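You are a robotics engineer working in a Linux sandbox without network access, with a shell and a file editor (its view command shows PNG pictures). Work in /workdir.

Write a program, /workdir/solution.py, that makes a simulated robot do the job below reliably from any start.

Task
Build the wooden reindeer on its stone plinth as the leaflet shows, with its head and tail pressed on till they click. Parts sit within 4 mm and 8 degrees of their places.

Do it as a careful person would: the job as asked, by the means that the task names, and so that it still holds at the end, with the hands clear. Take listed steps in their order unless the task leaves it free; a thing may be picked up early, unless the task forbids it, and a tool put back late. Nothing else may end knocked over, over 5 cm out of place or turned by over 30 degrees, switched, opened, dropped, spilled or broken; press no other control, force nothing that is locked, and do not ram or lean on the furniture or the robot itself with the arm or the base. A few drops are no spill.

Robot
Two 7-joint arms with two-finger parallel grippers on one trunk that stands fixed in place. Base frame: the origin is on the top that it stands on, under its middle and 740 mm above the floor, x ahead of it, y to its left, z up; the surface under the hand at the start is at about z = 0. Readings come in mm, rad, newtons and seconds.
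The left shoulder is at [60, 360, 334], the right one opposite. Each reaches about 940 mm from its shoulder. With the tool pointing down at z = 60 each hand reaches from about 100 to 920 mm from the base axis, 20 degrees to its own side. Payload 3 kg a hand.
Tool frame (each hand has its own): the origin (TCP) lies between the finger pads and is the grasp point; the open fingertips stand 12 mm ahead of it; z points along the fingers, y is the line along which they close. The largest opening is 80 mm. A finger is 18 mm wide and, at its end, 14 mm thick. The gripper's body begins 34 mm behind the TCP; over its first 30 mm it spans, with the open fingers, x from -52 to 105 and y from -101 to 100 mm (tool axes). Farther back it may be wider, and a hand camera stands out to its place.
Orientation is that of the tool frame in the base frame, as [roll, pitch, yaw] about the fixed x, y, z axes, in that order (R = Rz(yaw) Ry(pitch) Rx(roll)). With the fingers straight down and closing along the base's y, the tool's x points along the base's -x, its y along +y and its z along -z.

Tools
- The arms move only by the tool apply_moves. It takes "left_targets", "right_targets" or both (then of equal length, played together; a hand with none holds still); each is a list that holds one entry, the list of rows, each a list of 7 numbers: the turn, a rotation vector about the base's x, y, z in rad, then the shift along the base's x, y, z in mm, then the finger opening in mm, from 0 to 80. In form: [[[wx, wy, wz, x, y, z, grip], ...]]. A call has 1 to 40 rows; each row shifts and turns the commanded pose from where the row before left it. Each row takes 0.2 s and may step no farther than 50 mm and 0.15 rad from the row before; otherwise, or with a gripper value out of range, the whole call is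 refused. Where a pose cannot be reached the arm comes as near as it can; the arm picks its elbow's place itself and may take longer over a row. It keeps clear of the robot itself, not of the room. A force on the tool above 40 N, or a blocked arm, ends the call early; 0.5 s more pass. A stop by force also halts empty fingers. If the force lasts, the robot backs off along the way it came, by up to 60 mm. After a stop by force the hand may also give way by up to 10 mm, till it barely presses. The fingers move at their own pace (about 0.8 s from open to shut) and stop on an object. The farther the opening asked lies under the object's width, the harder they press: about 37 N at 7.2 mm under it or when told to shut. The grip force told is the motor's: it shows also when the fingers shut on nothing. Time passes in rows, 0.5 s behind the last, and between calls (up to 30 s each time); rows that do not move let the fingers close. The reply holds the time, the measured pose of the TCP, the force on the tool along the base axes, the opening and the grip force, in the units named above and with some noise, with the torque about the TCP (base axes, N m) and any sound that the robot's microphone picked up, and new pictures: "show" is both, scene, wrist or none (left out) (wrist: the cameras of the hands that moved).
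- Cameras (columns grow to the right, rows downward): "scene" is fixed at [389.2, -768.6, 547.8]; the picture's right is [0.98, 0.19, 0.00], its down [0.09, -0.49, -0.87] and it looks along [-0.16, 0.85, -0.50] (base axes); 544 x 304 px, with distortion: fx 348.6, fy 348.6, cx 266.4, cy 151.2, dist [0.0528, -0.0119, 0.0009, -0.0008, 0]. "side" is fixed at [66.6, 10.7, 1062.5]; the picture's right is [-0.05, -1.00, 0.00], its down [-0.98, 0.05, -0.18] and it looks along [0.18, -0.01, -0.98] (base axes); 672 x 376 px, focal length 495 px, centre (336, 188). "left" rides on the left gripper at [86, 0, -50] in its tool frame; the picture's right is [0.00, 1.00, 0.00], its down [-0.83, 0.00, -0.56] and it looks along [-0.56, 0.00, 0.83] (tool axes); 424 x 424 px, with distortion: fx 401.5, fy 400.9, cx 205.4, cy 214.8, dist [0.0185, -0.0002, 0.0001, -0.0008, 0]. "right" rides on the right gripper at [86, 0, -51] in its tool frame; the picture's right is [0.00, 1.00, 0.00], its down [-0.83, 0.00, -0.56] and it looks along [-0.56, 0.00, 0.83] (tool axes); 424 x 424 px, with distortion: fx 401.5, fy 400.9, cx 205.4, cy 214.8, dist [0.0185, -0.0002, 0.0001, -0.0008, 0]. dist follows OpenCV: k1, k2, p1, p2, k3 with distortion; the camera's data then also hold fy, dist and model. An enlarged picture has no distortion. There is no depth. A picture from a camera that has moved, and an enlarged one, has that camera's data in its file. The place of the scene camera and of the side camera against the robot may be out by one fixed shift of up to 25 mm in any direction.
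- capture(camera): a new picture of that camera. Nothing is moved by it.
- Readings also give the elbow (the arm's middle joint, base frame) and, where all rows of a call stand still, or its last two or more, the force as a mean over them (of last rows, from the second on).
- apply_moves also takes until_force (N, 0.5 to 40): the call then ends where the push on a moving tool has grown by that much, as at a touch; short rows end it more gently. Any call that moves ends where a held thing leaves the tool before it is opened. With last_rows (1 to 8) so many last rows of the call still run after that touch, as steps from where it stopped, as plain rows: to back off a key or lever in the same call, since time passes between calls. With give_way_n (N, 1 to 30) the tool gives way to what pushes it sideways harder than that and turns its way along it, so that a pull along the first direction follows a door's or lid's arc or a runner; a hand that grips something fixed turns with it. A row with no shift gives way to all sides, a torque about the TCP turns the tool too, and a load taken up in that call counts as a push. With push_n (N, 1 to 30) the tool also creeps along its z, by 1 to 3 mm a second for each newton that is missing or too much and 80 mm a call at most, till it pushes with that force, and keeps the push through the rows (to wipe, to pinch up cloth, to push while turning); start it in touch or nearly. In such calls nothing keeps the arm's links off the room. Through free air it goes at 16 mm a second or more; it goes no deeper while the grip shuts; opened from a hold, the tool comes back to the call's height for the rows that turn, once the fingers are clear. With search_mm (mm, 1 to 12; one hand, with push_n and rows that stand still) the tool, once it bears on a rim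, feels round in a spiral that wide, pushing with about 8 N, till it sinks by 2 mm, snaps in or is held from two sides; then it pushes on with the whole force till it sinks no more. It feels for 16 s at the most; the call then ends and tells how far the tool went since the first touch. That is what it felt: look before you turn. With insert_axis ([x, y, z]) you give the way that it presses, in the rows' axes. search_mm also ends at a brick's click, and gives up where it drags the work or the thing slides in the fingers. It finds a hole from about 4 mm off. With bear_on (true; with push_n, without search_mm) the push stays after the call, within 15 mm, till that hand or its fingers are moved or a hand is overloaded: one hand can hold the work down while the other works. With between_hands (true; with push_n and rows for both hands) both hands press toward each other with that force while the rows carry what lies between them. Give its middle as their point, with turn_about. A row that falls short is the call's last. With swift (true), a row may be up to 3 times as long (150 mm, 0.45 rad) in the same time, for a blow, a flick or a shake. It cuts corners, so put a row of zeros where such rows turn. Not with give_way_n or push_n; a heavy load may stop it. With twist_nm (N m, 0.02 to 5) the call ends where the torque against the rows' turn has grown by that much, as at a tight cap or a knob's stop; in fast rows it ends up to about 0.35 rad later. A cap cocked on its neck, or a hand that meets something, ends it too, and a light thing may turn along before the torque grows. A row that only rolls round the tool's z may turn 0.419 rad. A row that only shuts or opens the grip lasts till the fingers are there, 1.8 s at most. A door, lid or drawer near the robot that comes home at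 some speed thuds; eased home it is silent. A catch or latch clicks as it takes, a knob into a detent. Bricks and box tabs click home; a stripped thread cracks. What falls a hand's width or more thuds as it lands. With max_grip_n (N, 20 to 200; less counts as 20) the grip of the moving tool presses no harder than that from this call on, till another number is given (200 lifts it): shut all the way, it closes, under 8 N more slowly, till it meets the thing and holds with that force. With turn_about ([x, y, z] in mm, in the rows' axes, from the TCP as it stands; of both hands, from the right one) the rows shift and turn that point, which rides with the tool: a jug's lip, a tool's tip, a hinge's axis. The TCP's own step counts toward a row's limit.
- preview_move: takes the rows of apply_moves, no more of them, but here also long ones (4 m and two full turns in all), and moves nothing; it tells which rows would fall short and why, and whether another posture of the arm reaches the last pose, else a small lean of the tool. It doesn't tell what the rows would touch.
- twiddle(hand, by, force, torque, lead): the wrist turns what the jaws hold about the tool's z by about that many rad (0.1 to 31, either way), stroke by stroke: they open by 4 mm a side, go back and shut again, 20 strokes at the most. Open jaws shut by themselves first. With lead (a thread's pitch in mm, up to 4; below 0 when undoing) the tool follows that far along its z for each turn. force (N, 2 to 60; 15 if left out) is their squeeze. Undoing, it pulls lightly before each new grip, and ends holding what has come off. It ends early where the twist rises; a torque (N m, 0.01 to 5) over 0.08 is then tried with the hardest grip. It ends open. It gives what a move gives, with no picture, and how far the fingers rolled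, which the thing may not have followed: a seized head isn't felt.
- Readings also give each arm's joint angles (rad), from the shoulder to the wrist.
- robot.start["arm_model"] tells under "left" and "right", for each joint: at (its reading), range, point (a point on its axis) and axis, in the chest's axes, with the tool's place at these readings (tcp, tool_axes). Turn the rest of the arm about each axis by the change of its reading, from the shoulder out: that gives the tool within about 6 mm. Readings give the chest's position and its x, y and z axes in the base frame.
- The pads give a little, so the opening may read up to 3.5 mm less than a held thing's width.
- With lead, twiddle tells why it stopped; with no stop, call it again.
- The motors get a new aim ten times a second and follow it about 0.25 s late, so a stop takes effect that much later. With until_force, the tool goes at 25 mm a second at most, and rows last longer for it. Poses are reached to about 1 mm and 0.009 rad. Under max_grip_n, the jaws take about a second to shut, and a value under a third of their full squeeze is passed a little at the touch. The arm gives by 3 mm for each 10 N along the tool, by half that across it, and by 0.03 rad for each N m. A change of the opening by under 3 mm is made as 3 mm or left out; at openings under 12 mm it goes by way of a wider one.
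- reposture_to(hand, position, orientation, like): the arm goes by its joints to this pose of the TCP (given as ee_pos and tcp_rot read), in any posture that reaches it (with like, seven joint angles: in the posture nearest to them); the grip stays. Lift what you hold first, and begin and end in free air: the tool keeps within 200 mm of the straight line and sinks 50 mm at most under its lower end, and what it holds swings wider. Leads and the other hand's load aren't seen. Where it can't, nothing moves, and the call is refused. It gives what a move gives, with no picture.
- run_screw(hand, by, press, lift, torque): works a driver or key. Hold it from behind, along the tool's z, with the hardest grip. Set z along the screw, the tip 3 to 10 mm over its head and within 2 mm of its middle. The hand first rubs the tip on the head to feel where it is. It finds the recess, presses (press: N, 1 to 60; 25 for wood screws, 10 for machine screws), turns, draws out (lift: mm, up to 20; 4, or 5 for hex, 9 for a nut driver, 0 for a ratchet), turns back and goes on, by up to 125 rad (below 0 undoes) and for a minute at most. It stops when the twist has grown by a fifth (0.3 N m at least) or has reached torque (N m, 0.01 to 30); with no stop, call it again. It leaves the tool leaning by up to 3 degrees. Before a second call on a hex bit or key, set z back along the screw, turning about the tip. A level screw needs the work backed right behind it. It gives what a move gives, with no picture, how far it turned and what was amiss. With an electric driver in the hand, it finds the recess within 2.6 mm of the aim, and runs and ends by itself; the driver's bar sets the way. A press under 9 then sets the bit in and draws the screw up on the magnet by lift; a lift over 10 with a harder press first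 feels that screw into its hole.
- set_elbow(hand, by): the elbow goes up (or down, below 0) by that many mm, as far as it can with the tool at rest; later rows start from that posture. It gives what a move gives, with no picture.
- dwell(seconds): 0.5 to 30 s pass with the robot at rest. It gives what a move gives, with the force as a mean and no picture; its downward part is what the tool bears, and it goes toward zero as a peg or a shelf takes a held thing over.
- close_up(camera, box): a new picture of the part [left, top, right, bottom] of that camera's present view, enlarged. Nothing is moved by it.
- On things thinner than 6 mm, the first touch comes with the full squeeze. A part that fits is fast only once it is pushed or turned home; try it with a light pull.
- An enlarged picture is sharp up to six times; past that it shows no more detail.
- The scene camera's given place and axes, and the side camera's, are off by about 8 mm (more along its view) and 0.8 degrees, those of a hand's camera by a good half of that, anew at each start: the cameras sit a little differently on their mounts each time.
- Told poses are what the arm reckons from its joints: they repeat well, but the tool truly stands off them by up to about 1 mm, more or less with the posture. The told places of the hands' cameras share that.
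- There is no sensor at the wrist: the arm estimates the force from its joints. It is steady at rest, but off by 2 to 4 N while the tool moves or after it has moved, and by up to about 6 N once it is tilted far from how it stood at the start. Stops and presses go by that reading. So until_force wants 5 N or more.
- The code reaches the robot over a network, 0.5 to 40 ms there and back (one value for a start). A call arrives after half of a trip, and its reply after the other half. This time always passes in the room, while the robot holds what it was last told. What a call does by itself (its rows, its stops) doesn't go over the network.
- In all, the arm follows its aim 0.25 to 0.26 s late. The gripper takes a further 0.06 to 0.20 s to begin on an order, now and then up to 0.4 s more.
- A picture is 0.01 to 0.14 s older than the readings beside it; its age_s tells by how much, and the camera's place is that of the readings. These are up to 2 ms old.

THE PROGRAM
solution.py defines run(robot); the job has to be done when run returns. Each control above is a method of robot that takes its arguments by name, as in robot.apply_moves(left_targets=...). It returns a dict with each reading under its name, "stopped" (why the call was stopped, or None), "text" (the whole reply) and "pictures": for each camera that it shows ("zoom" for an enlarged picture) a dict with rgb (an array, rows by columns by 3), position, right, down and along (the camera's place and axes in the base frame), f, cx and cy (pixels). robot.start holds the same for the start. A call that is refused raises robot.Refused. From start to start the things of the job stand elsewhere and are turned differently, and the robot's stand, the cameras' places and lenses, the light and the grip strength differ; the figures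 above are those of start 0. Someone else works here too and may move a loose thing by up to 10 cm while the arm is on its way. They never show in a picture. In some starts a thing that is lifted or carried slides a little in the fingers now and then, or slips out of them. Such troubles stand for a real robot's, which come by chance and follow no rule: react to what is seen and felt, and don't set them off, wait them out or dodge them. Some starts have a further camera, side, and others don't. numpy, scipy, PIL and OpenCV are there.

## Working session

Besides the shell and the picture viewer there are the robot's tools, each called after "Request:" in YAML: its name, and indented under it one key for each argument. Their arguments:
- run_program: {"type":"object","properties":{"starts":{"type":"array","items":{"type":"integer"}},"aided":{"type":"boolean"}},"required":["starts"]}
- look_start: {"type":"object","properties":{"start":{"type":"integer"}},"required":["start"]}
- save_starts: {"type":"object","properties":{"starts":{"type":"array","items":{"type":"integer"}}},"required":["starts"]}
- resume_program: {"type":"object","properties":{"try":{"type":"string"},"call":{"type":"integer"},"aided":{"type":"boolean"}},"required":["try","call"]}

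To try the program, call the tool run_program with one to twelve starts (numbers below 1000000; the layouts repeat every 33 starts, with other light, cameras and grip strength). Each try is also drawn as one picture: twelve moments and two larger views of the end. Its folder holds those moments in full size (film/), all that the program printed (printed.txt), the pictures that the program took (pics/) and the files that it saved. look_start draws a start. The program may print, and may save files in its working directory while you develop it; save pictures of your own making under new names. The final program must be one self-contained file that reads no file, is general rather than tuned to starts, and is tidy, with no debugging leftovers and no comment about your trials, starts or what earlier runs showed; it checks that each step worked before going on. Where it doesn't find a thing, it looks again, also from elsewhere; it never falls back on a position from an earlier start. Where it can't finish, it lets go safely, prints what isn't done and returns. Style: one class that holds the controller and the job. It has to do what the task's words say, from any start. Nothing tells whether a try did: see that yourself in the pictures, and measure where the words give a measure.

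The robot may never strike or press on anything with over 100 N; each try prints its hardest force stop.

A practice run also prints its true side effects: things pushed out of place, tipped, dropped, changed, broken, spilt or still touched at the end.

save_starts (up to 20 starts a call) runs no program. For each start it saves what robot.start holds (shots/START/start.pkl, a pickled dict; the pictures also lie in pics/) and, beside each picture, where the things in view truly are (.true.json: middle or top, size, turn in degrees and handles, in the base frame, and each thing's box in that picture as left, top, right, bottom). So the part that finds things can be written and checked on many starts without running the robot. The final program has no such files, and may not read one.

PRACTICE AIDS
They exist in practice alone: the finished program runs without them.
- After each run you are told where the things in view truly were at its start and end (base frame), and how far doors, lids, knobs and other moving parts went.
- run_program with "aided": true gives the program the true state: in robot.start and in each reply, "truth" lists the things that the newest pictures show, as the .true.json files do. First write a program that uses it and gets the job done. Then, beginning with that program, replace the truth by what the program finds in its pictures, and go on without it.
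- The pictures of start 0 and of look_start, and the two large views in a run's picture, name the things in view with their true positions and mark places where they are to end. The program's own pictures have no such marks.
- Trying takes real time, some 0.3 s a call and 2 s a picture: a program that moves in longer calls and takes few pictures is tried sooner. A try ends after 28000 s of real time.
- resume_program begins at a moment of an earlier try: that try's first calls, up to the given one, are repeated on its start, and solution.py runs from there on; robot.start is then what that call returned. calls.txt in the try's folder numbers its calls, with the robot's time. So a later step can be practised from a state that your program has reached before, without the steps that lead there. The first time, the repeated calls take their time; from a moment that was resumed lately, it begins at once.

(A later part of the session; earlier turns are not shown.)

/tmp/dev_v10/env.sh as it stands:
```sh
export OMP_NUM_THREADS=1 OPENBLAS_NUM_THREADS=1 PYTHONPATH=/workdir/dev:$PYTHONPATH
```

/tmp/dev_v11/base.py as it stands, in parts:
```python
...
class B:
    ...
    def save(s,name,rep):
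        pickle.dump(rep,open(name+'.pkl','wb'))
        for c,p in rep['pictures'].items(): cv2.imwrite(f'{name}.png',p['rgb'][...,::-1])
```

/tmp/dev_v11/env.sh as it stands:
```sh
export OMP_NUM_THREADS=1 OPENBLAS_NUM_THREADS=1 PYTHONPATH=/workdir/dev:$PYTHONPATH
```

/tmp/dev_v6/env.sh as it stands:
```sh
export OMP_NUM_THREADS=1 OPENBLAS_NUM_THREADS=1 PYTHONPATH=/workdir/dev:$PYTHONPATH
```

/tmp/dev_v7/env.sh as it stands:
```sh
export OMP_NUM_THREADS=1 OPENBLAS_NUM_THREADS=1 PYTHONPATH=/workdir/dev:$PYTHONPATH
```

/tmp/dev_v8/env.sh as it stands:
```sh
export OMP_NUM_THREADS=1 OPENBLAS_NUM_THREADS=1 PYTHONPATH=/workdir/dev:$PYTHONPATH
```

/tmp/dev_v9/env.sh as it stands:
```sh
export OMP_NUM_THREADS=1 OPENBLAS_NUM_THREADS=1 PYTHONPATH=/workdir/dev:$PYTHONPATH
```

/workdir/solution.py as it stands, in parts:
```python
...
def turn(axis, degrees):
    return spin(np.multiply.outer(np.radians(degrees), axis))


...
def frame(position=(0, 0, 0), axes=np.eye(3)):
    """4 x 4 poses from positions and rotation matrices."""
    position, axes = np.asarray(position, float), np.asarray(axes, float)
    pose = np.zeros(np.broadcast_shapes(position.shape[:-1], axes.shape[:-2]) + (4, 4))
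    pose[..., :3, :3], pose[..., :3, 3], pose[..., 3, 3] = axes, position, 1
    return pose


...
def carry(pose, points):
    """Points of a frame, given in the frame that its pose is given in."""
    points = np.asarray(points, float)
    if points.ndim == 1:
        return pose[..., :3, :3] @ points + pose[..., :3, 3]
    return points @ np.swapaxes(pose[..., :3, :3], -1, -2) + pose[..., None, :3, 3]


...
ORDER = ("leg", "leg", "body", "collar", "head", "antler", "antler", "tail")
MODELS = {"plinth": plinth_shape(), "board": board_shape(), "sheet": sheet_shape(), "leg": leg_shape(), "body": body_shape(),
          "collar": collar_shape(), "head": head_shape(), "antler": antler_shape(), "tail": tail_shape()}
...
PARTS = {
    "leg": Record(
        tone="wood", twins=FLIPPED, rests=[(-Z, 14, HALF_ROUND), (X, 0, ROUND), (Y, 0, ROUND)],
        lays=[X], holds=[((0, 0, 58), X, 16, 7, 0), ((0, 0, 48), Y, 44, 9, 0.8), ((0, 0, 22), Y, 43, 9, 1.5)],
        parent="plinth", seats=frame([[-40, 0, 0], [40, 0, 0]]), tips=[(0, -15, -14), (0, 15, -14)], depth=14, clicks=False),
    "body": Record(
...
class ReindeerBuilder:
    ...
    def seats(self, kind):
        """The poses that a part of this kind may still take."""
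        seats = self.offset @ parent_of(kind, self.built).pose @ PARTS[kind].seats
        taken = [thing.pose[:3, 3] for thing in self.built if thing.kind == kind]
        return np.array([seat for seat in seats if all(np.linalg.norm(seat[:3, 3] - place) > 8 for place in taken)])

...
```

View /workdir/runs/039_start563/film.png

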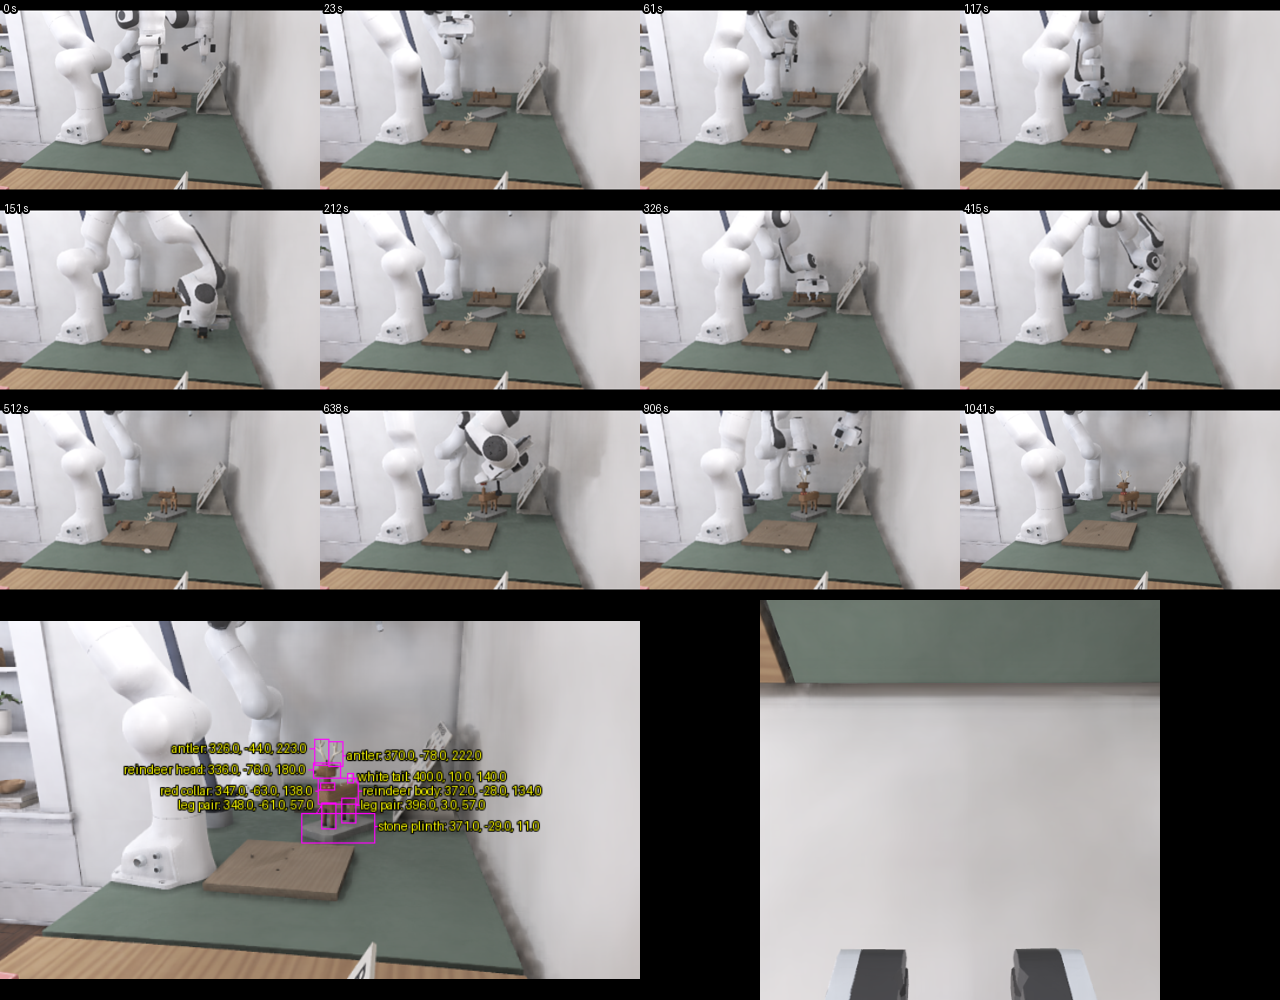

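Request:
run_program:
  starts: [595,598,601,605,609,612,617,624]

```text
start 595: the program ran to its end; ended at 787 s after 479 calls; force stops 0; side effects: none; picture: runs/040_start595/film.png
truly, at the start (base frame, mm): stone plinth middle [408.0, -32.0, 11.0], turned 171.0 degrees; leg pair middle [267.0, 212.0, 53.0], turned -78.0 degrees; leg pair middle [252.0, 280.0, 53.0], turned -78.0 degrees; reindeer body middle [381.0, 320.0, 60.0], turned -163.0 degrees; red collar middle [311.0, -154.0, 17.0], turned -10.0 degrees; antler middle [380.0, -233.0, 44.0], turned -99.0 degrees; antler middle [371.0, -292.0, 44.0], turned -99.0 degrees; reindeer head middle [269.0, -303.0, 34.0], turned -99.0 degrees; white tail middle [341.0, -358.0, 26.0], turned -99.0 degrees; second reindeer parts board middle [353.0, -315.0, 13.0], turned -99.0 degrees; reindeer leaflet middle [615.0, 275.0, 133.0], turned -90.0 degrees; first reindeer parts board middle [333.0, 312.0, 9.0], turned -78.0 degrees
truly, at the end (base frame, mm): stone plinth middle [408.0, -32.0, 11.0], turned 171.0 degrees; leg pair middle [448.0, -38.0, 57.0], turned 171.0 degrees; leg pair middle [369.0, -26.0, 57.0], turned -9.0 degrees; reindeer body middle [409.0, -33.0, 134.0], turned 171.0 degrees; red collar middle [367.0, -27.0, 138.0], turned -115.0 degrees; antler middle [373.0, 1.0, 222.0], turned -9.0 degrees; antler middle [365.0, -54.0, 222.0], turned 171.0 degrees; reindeer head middle [350.0, -23.0, 180.0], turned 171.0 degrees; white tail middle [457.0, -40.0, 140.0], turned -151.0 degrees

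start 598: the program ran to its end; ended at 796 s after 500 calls; force stops 0; side effects: none; picture: runs/040_start598/film.png
truly, at the start (base frame, mm): stone plinth middle [363.0, -98.0, 11.0], turned -176.0 degrees; leg pair middle [261.0, 188.0, 53.0], turned -93.0 degrees; leg pair middle [147.0, 193.0, 8.0], turned -50.0 degrees; reindeer body middle [338.0, 257.0, 60.0], turned 92.0 degrees; red collar middle [290.0, -223.0, 17.0], turned 27.0 degrees; antler middle [397.0, -342.0, 44.0], turned -119.0 degrees; antler middle [368.0, -395.0, 44.0], turned -119.0 degrees; reindeer head middle [268.0, -371.0, 34.0], turned -119.0 degrees; white tail middle [317.0, -447.0, 26.0], turned -119.0 degrees; second reindeer parts board middle [343.0, -410.0, 13.0], turned -119.0 degrees; reindeer leaflet middle [620.0, 242.0, 133.0], turned -89.0 degrees
truly, at the end (base frame, mm): stone plinth middle [363.0, -98.0, 11.0], turned -176.0 degrees; leg pair middle [323.0, -101.0, 57.0], turned 4.0 degrees; leg pair middle [404.0, -95.0, 57.0], turned -176.0 degrees; reindeer body middle [364.0, -98.0, 134.0], turned 4.0 degrees; red collar middle [406.0, -95.0, 138.0], turned -171.0 degrees; antler middle [402.0, -66.0, 222.0], turned 4.0 degrees; antler middle [406.0, -122.0, 223.0], turned -176.0 degrees; reindeer head middle [423.0, -94.0, 180.0], turned 4.0 degrees; white tail middle [316.0, -101.0, 140.0], turned 26.0 degrees

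start 601: the program ran to its end; ended at 801 s after 476 calls; force stops 0; side effects: none; picture: runs/040_start601/film.png
truly, at the start (base frame, mm): stone plinth middle [405.0, -17.0, 11.0], turned -86.0 degrees; leg pair middle [234.0, 214.0, 53.0], turned -87.0 degrees; leg pair middle [229.0, 284.0, 53.0], turned -87.0 degrees; reindeer body middle [305.0, 348.0, 60.0], turned 2.0 degrees; red collar middle [162.0, -265.0, 6.0], turned 53.0 degrees; antler middle [362.0, -262.0, 44.0], turned -90.0 degrees; antler middle [362.0, -322.0, 44.0], turned -90.0 degrees; reindeer head middle [263.0, -349.0, 34.0], turned -90.0 degrees; white tail middle [420.0, -171.0, 8.0], turned 138.0 degrees; reindeer leaflet middle [617.0, 199.0, 133.0], turned -88.0 degrees; second reindeer parts board middle [348.0, -347.0, 13.0], turned -90.0 degrees; first reindeer parts board middle [313.0, 304.0, 9.0], turned -87.0 degrees
truly, at the end (base frame, mm): stone plinth middle [405.0, -17.0, 11.0], turned -86.0 degrees; leg pair middle [402.0, 24.0, 57.0], turned 94.0 degrees; leg pair middle [408.0, -57.0, 57.0], turned -87.0 degrees; reindeer body middle [405.0, -16.0, 134.0], turned -86.0 degrees; red collar middle [408.0, -59.0, 138.0], turned -4.0 degrees; antler middle [435.0, -55.0, 222.0], turned -87.0 degrees; antler middle [380.0, -59.0, 222.0], turned 93.0 degrees; reindeer head middle [409.0, -76.0, 180.0], turned -87.0 degrees; white tail middle [402.0, 31.0, 140.0], turned 98.0 degrees

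start 605: the program ran to its end; ended at 868 s after 529 calls; force stops 0; side effects: none; picture: runs/040_start605/film.png
truly, at the start (base frame, mm): stone plinth middle [385.0, 32.0, 11.0], turned 88.0 degrees; leg pair middle [257.0, 283.0, 53.0], turned -94.0 degrees; leg pair middle [114.0, 218.0, 8.0], turned 54.0 degrees; reindeer body middle [377.0, 355.0, 60.0], turned -115.0 degrees; red collar middle [153.0, -173.0, 6.0], turned 73.0 degrees; antler middle [349.0, -155.0, 44.0], turned -90.0 degrees; antler middle [349.0, -215.0, 44.0], turned -90.0 degrees; reindeer head middle [250.0, -241.0, 34.0], turned -90.0 degrees; white tail middle [330.0, -285.0, 26.0], turned -90.0 degrees; reindeer leaflet middle [618.0, 323.0, 133.0], turned -91.0 degrees; second reindeer parts board middle [335.0, -240.0, 13.0], turned -90.0 degrees
truly, at the end (base frame, mm): stone plinth middle [385.0, 32.0, 11.0], turned 88.0 degrees; leg pair middle [383.0, -8.0, 57.0], turned -93.0 degrees; leg pair middle [387.0, 72.0, 57.0], turned -93.0 degrees; reindeer body middle [385.0, 31.0, 134.0], turned -93.0 degrees; red collar middle [383.0, -11.0, 138.0], turned 144.0 degrees; antler middle [356.0, -8.0, 222.0], turned 87.0 degrees; antler middle [411.0, -11.0, 222.0], turned -93.0 degrees; reindeer head middle [383.0, -28.0, 180.0], turned -93.0 degrees; white tail middle [388.0, 79.0, 140.0], turned -52.0 degrees

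start 609: the program ran to its end; ended at 1253 s after 718 calls; force stops 0; side effects: none; picture: runs/040_start609/film.png
truly, at the start (base frame, mm): stone plinth middle [386.0, -87.0, 11.0], turned -14.0 degrees; leg pair middle [131.0, 188.0, 8.0], turned -144.0 degrees; leg pair middle [270.0, 257.0, 53.0], turned -92.0 degrees; reindeer body middle [415.0, 257.0, 60.0], turned -28.0 degrees; red collar middle [288.0, -242.0, 24.0], turned 169.0 degrees; antler middle [377.0, -292.0, 44.0], turned -106.0 degrees; antler middle [361.0, -350.0, 44.0], turned -106.0 degrees; reindeer head middle [258.0, -349.0, 34.0], turned -106.0 degrees; white tail middle [323.0, -412.0, 26.0], turned -106.0 degrees; reindeer leaflet middle [614.0, 251.0, 133.0], turned -89.0 degrees; second reindeer parts board middle [340.0, -370.0, 13.0], turned -106.0 degrees; first reindeer parts board middle [355.0, 270.0, 9.0], turned -92.0 degrees
truly, at the end (base frame, mm): stone plinth middle [386.0, -87.0, 11.0], turned -14.0 degrees; leg pair middle [425.0, -96.0, 57.0], turned -13.0 degrees; leg pair middle [347.0, -78.0, 57.0], turned 167.0 degrees; reindeer body middle [386.0, -87.0, 134.0], turned 167.0 degrees; red collar middle [345.0, -78.0, 138.0], turned -112.0 degrees; antler middle [354.0, -51.0, 223.0], turned -14.0 degrees; antler middle [340.0, -105.0, 223.0], turned 166.0 degrees; reindeer head middle [329.0, -74.0, 181.0], turned 166.0 degrees; white tail middle [433.0, -98.0, 140.0], turned -100.0 degrees

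start 612: the program ran to its end; ended at 907 s after 555 calls; force stops 0; side effects: none; picture: runs/040_start612/film.png
truly, at the start (base frame, mm): stone plinth middle [514.0, -19.0, 11.0], turned -180.0 degrees; leg pair middle [272.0, 249.0, 53.0], turned -89.0 degrees; leg pair middle [88.0, 220.0, 8.0], turned 81.0 degrees; reindeer body middle [387.0, 219.0, 60.0], turned 167.0 degrees; red collar middle [165.0, -269.0, 6.0], turned -171.0 degrees; antler middle [358.0, -172.0, 44.0], turned -81.0 degrees; antler middle [368.0, -231.0, 44.0], turned -81.0 degrees; reindeer head middle [273.0, -272.0, 34.0], turned -81.0 degrees; white tail middle [359.0, -303.0, 26.0], turned -81.0 degrees; reindeer leaflet middle [615.0, 275.0, 133.0], turned -90.0 degrees; second reindeer parts board middle [357.0, -258.0, 13.0], turned -81.0 degrees; first reindeer parts board middle [355.0, 336.0, 9.0], turned -89.0 degrees
truly, at the end (base frame, mm): stone plinth middle [514.0, -19.0, 11.0], turned -180.0 degrees; leg pair middle [475.0, -20.0, 57.0], turned -179.0 degrees; leg pair middle [555.0, -19.0, 57.0], turned 0.0 degrees; reindeer body middle [515.0, -19.0, 134.0], turned 180.0 degrees; red collar middle [472.0, -19.0, 138.0], turned -124.0 degrees; antler middle [474.0, 9.0, 222.0], turned -1.0 degrees; antler middle [474.0, -47.0, 222.0], turned 179.0 degrees; reindeer head middle [455.0, -19.0, 180.0], turned 179.0 degrees; white tail middle [563.0, -19.0, 140.0], turned -153.0 degrees

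start 617: the program ran to its end; ended at 880 s after 529 calls; force stops 0; side effects: none; picture: runs/040_start617/film.png
truly, at the start (base frame, mm): stone plinth middle [325.0, -37.0, 11.0], turned 55.0 degrees; leg pair middle [274.0, 193.0, 53.0], turned -90.0 degrees; leg pair middle [105.0, 149.0, 8.0], turned -131.0 degrees; reindeer body middle [430.0, 322.0, 60.0], turned -27.0 degrees; red collar middle [247.0, -277.0, 24.0], turned -6.0 degrees; antler middle [375.0, -296.0, 44.0], turned -101.0 degrees; antler middle [363.0, -355.0, 44.0], turned -101.0 degrees; reindeer head middle [261.0, -362.0, 34.0], turned -101.0 degrees; white tail middle [331.0, -420.0, 26.0], turned -101.0 degrees; reindeer leaflet middle [623.0, 209.0, 133.0], turned -90.0 degrees; second reindeer parts board middle [345.0, -376.0, 13.0], turned -101.0 degrees
truly, at the end (base frame, mm): stone plinth middle [325.0, -37.0, 11.0], turned 55.0 degrees; leg pair middle [302.0, -70.0, 57.0], turned -125.0 degrees; leg pair middle [348.0, -4.0, 57.0], turned -125.0 degrees; reindeer body middle [325.0, -37.0, 134.0], turned 55.0 degrees; red collar middle [349.0, -3.0, 138.0], turned 19.0 degrees; antler middle [325.0, 13.0, 222.0], turned 56.0 degrees; antler middle [372.0, -18.0, 223.0], turned -124.0 degrees; reindeer head middle [359.0, 12.0, 180.0], turned 56.0 degrees; white tail middle [297.0, -77.0, 140.0], turned 10.0 degrees

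start 624: the program ran to its end; ended at 1229 s after 689 calls; force stops 0; side effects: none; picture: runs/040_start624/film.png
truly, at the start (base frame, mm): stone plinth middle [349.0, 89.0, 11.0], turned 161.0 degrees; leg pair middle [241.0, 271.0, 53.0], turned -89.0 degrees; leg pair middle [239.0, 341.0, 53.0], turned -89.0 degrees; reindeer body middle [418.0, 304.0, 60.0], turned 109.0 degrees; red collar middle [191.0, -259.0, 16.0], turned -158.0 degrees; antler middle [356.0, -178.0, 44.0], turned -90.0 degrees; antler middle [357.0, -238.0, 44.0], turned -90.0 degrees; reindeer head middle [258.0, -265.0, 34.0], turned -90.0 degrees; white tail middle [321.0, -93.0, 8.0], turned 156.0 degrees; reindeer leaflet middle [591.0, 283.0, 133.0], turned -91.0 degrees; second reindeer parts board middle [343.0, -263.0, 13.0], turned -90.0 degrees; first reindeer parts board middle [324.0, 358.0, 9.0], turned -89.0 degrees
truly, at the end (base frame, mm): stone plinth middle [349.0, 89.0, 11.0], turned 161.0 degrees; leg pair middle [311.0, 102.0, 57.0], turned 161.0 degrees; leg pair middle [387.0, 75.0, 57.0], turned 161.0 degrees; reindeer body middle [349.0, 88.0, 134.0], turned -19.0 degrees; red collar middle [390.0, 74.0, 138.0], turned 147.0 degrees; antler middle [379.0, 49.0, 223.0], turned 161.0 degrees; antler middle [397.0, 102.0, 222.0], turned -19.0 degrees; reindeer head middle [405.0, 69.0, 181.0], turned -19.0 degrees; white tail middle [304.0, 104.0, 140.0], turned 95.0 degrees
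```

```bash
cd /workdir; wc -c runs/040_*/printed.txt | tail -9; cmp solution.py runs/040_start624/solution.py && echo same; grep -n -i "start [0-9]\|trial\|debug\|truth\|open(\|pickle\|print(" solution.py; grep -c "^class " solution.py; sed -n 1,30p solution.py; ls runs/040_start609/film; rm -f /tmp/m.png; python - <<'E'
import glob
from PIL import Image, ImageDraw
ds=sorted(glob.glob('runs/039_*')+glob.glob('runs/040_*'))
m=Image.new('RGB',(4*400,4*230))
for i,d in enumerate(ds):
    im=Image.open(sorted(f for f in glob.glob(d+'/film/*') if f.endswith(('.png','.jpg')))[-1]).convert('RGB').resize((400,224))
    ImageDraw.Draw(im).text((4,4),d[-3:],fill='red'); m.paste(im,(i%4*400,i//4*230))
m.save('/tmp/m.png')
E
```

```text
0 runs/040_start595/printed.txt
0 runs/040_start598/printed.txt
0 runs/040_start601/printed.txt
0 runs/040_start605/printed.txt
0 runs/040_start609/printed.txt
0 runs/040_start612/printed.txt
0 runs/040_start617/printed.txt
0 runs/040_start624/printed.txt
0 total
same
2201:            print(f"Stopped: {error}.")
2216:                print(f"The {kind} was pressed on firmly, but no click was heard.")
2231:        print(f"Not finished: {error}. Still to be fitted: {', '.join(builder.missing())}.")
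1
"""Builds the wooden reindeer on its plinth: two leg pairs, body, collar, head, two antlers and tail.

Things are found by fitting models of their shapes to the pictures of the hand cameras. One hand carries each part
while the other watches it meet its seat. Lengths are in mm, and poses are 4 x 4 matrices in the base frame.
"""
import contextlib
import copy
import functools
import itertools
from types import SimpleNamespace as Record

import cv2
import numpy as np
from scipy.linalg import block_diag
from scipy.ndimage import maximum_filter
from scipy.spatial import ConvexHull
from scipy.spatial.transform import Rotation

X, Y, Z = np.eye(3)
HANDS = ("left", "right")
OTHER = {"left": "right", "right": "left"}


# ---------------------------------------------------------------- geometry

def unit(v):
    v = np.asarray(v, float)
    return v / np.maximum(np.linalg.norm(v, axis=-1, keepdims=True), 1e-12)


00_0s.png
01_22s.png
02_84s.png
03_111s.png
04_151s.png
05_251s.png
06_335s.png
07_518s.png
08_665s.png
09_828s.png
10_1151s.png
11_1253s.png
```

View /workdir/runs/040_start609/film.png

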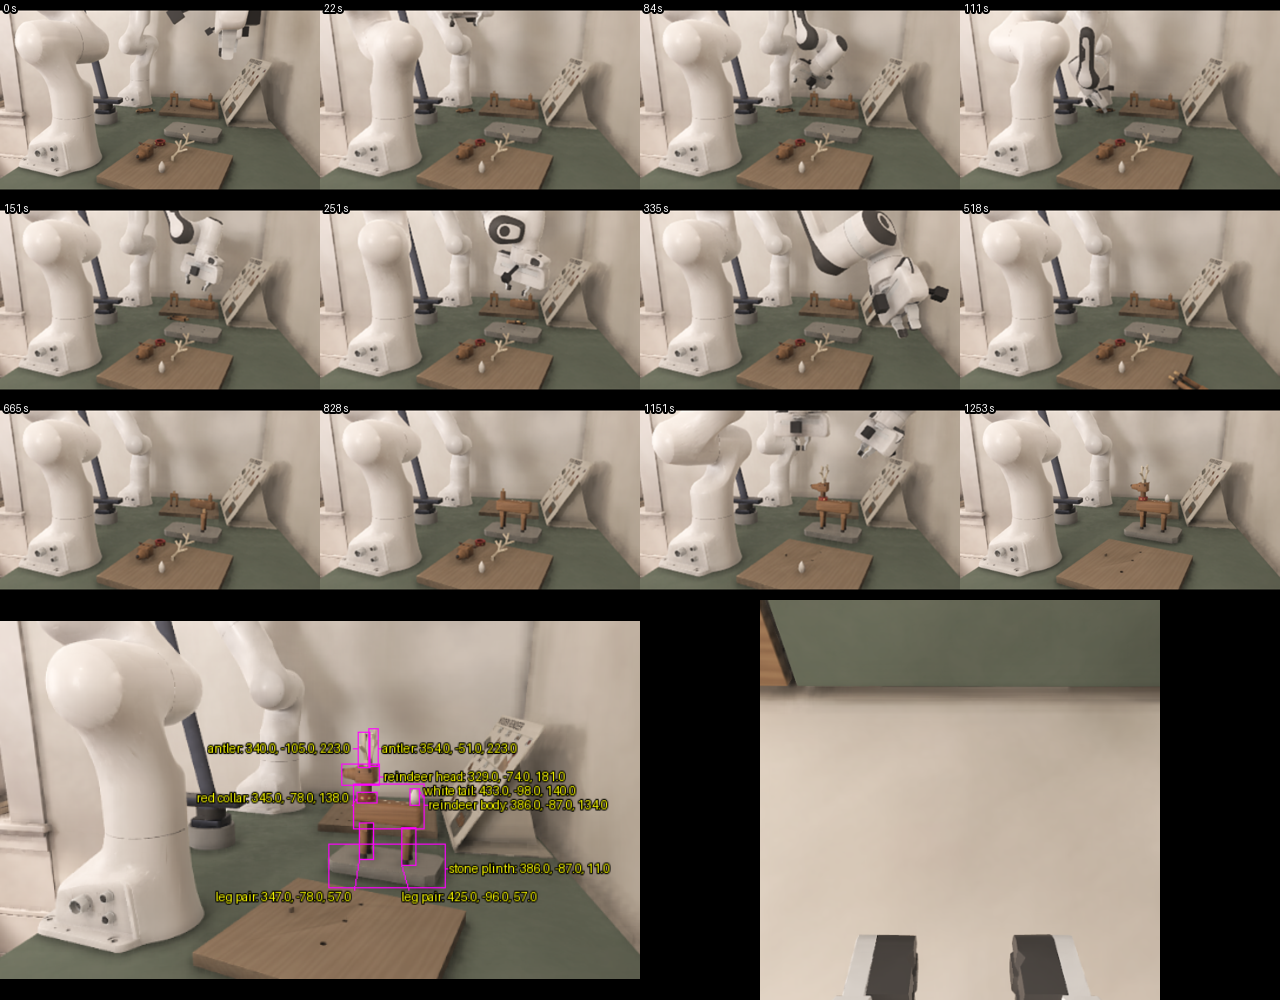

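View /workdir/runs/040_start624/film.png

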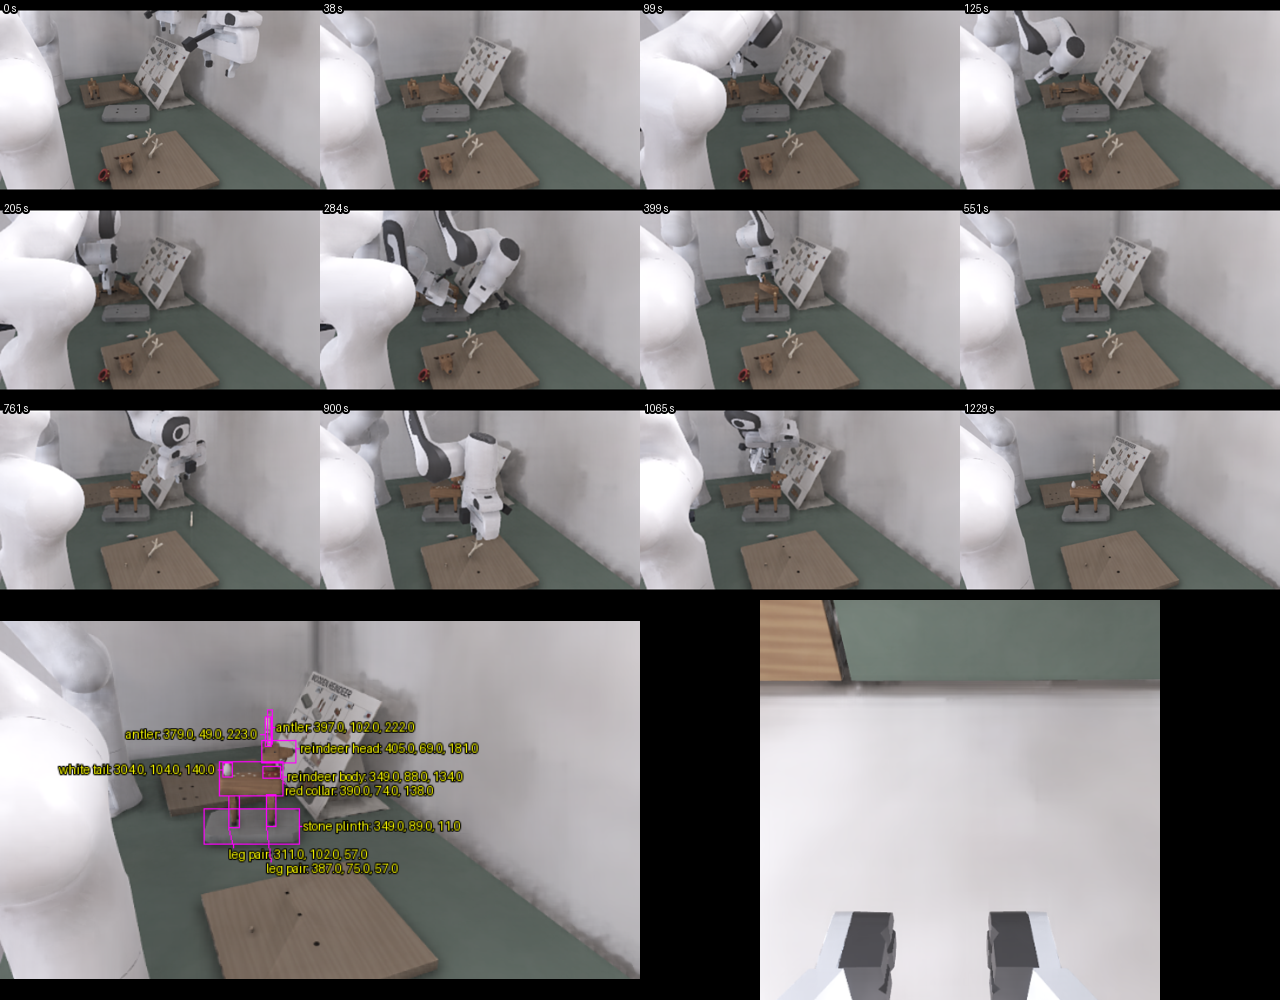

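```bash
cd /workdir; . dev/env.sh; python - <<'E'
import numpy as np, solution as S
# plinth, leg, leg, body, collar, antler, antler, head, tail: x y z yaw, as reported at the end of each try
T={560:"321 33 11 110;307 71 57 110;335 -5 57 110;321 34 134 -70;336 -8 138 0;361 5 223 -70;309 -14 223 110;342 -22 181 -70;305 79 140 0",
563:"371 -29 11 -127;348 -61 57 -127;396 3 57 -127;372 -28 134 -127;347 -63 138 0;370 -78 222 -128;326 -44 223 52;336 -76 180 -128;400 10 140 0",
566:"320 72 11 110;334 34 57 -70;307 110 57 -70;320 73 134 -71;334 32 138 0;307 25 222 109;359 45 223 -71;340 16 181 -71;304 118 141 0",
571:"387 -60 11 -160;425 -46 57 20;350 -74 57 20;388 -60 134 -159;348 -76 138 0;341 -48 223 20;361 -100 223 -160;333 -81 181 -160;433 -43 140 0",
575:"347 -59 11 9;386 -53 57 8;307 -65 57 9;347 -59 134 8;389 -53 138 0;382 -25 222 8;391 -80 223 -172;405 -50 181 8;299 -66 140 0",
582:"330 -64 11 -23;366 -80 57 157;293 -48 57 157;330 -64 134 -24;369 -80 138 0;379 -55 222 -23;356 -106 222 157;384 -88 180 -23;286 -44 140 0",
590:"336 -12 11 -107;324 -51 57 -107;348 26 57 -107;337 -13 134 -107;324 -54 138 0;351 -61 222 -108;298 -43 222 72;319 -69 180 -108;351 33 140 0",
592:"319 80 11 34;352 102 57 35;285 58 57 -146;319 79 134 34;354 103 138 0;337 125 222 35;369 80 222 -145;368 113 180 35;279 52 140 0",
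595:"408 -32 11 171;448 -38 57 171;369 -26 57 -9;409 -33 134 171;367 -27 138 0;373 1 222 -9;365 -54 222 171;350 -23 180 171;457 -40 140 0",
598:"363 -98 11 -176;323 -101 57 4;404 -95 57 -176;364 -98 134 4;406 -95 138 0;402 -66 222 4;406 -122 223 -176;423 -94 180 4;316 -101 140 0",
601:"405 -17 11 -86;402 24 57 94;408 -57 57 -87;405 -16 134 -86;408 -59 138 0;435 -55 222 -87;380 -59 222 93;409 -76 180 -87;402 31 140 0",
605:"385 32 11 88;383 -8 57 -93;387 72 57 -93;385 31 134 -93;383 -11 138 0;356 -8 222 87;411 -11 222 -93;383 -28 180 -93;388 79 140 0",
609:"386 -87 11 -14;425 -96 57 -13;347 -78 57 167;386 -87 134 167;345 -78 138 0;354 -51 223 -14;340 -105 223 166;329 -74 181 166;433 -98 140 0",
612:"514 -19 11 -180;475 -20 57 -179;555 -19 57 0;515 -19 134 180;472 -19 138 0;474 9 222 -1;474 -47 222 179;455 -19 180 179;563 -19 140 0",
617:"325 -37 11 55;302 -70 57 -125;348 -4 57 -125;325 -37 134 55;349 -3 138 0;325 13 222 56;372 -18 223 -124;359 12 180 56;297 -77 140 0",
624:"349 89 11 161;311 102 57 161;387 75 57 161;349 88 134 -19;390 74 138 0;379 49 223 161;397 102 222 -19;405 69 181 -19;304 104 140 0"}
kinds=S.ORDER[:4]+('antler','antler','head','tail')
seat={'plinth':S.frame([0,0,22])}; seat['body']=seat['plinth']@S.PARTS['body'].seats[0]; seat['head']=seat['body']@S.PARTS['head'].seats[0]
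for n,t in T.items():
    a=np.array([r.split() for r in t.split(';')],float); yaw=a[0,3]+180*(abs((a[3,3]-a[0,3]+180)%360-180)>90)
    base=S.frame([*a[0,:2],0],S.turn(S.Z,yaw)); d=[]; r=[]
    for k,row in zip(kinds,a[1:]):
        poses=base@seat[S.PARTS[k].parent]@S.PARTS[k].seats; m=S.MODELS[k].corners
        d.append(np.linalg.norm(S.carry(poses,(m.min(0)+m.max(0))/2)-row[:3],axis=1).min())
        if k not in('collar','tail'): r.append(abs((row[3]-yaw+90)%180-90))
    print(n,'worst mm %.1f (%s) worst deg %.0f'%(max(d),kinds[int(np.argmax(d))],max(r)))
E
cmp solution.py /tmp/solution_v11.py && echo final-file-unchanged
```

```text
560 worst mm 1.9 (antler) worst deg 0
563 worst mm 2.7 (antler) worst deg 1
566 worst mm 2.5 (antler) worst deg 1
571 worst mm 3.7 (antler) worst deg 1
575 worst mm 2.2 (antler) worst deg 1
582 worst mm 2.3 (antler) worst deg 1
590 worst mm 2.8 (antler) worst deg 1
592 worst mm 1.8 (antler) worst deg 1
595 worst mm 2.9 (antler) worst deg 0
598 worst mm 2.9 (antler) worst deg 0
601 worst mm 1.8 (antler) worst deg 1
605 worst mm 1.7 (antler) worst deg 1
609 worst mm 2.3 (antler) worst deg 1
612 worst mm 2.0 (antler) worst deg 1
617 worst mm 2.4 (antler) worst deg 1
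624 worst mm 1.7 (antler) worst deg 0
final-file-unchanged
```

View /tmp/m.png

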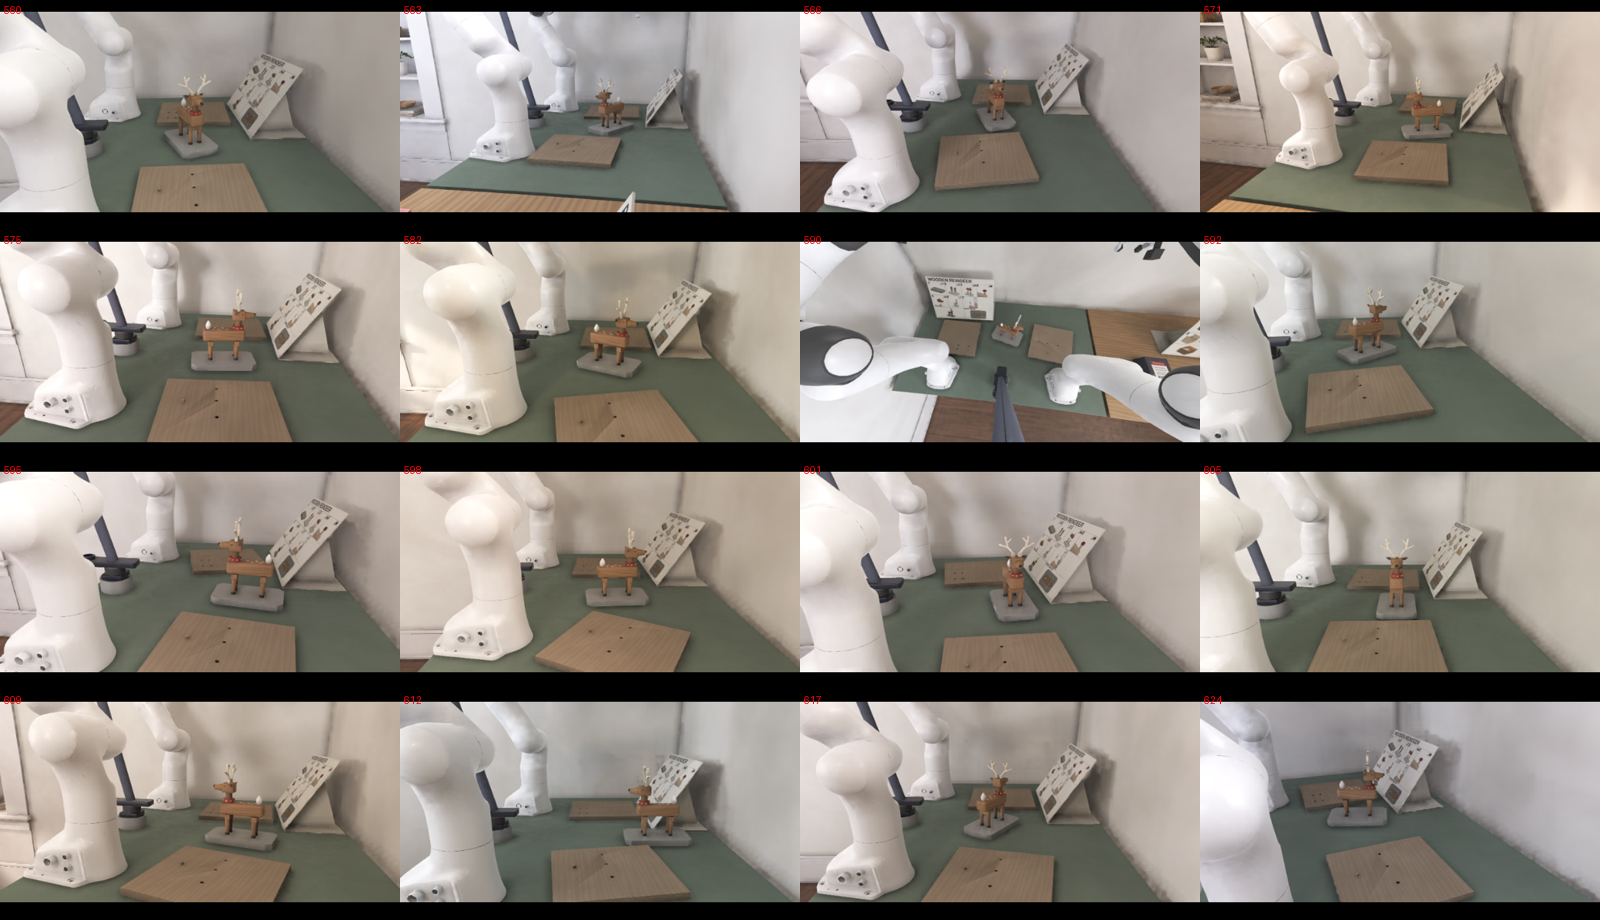

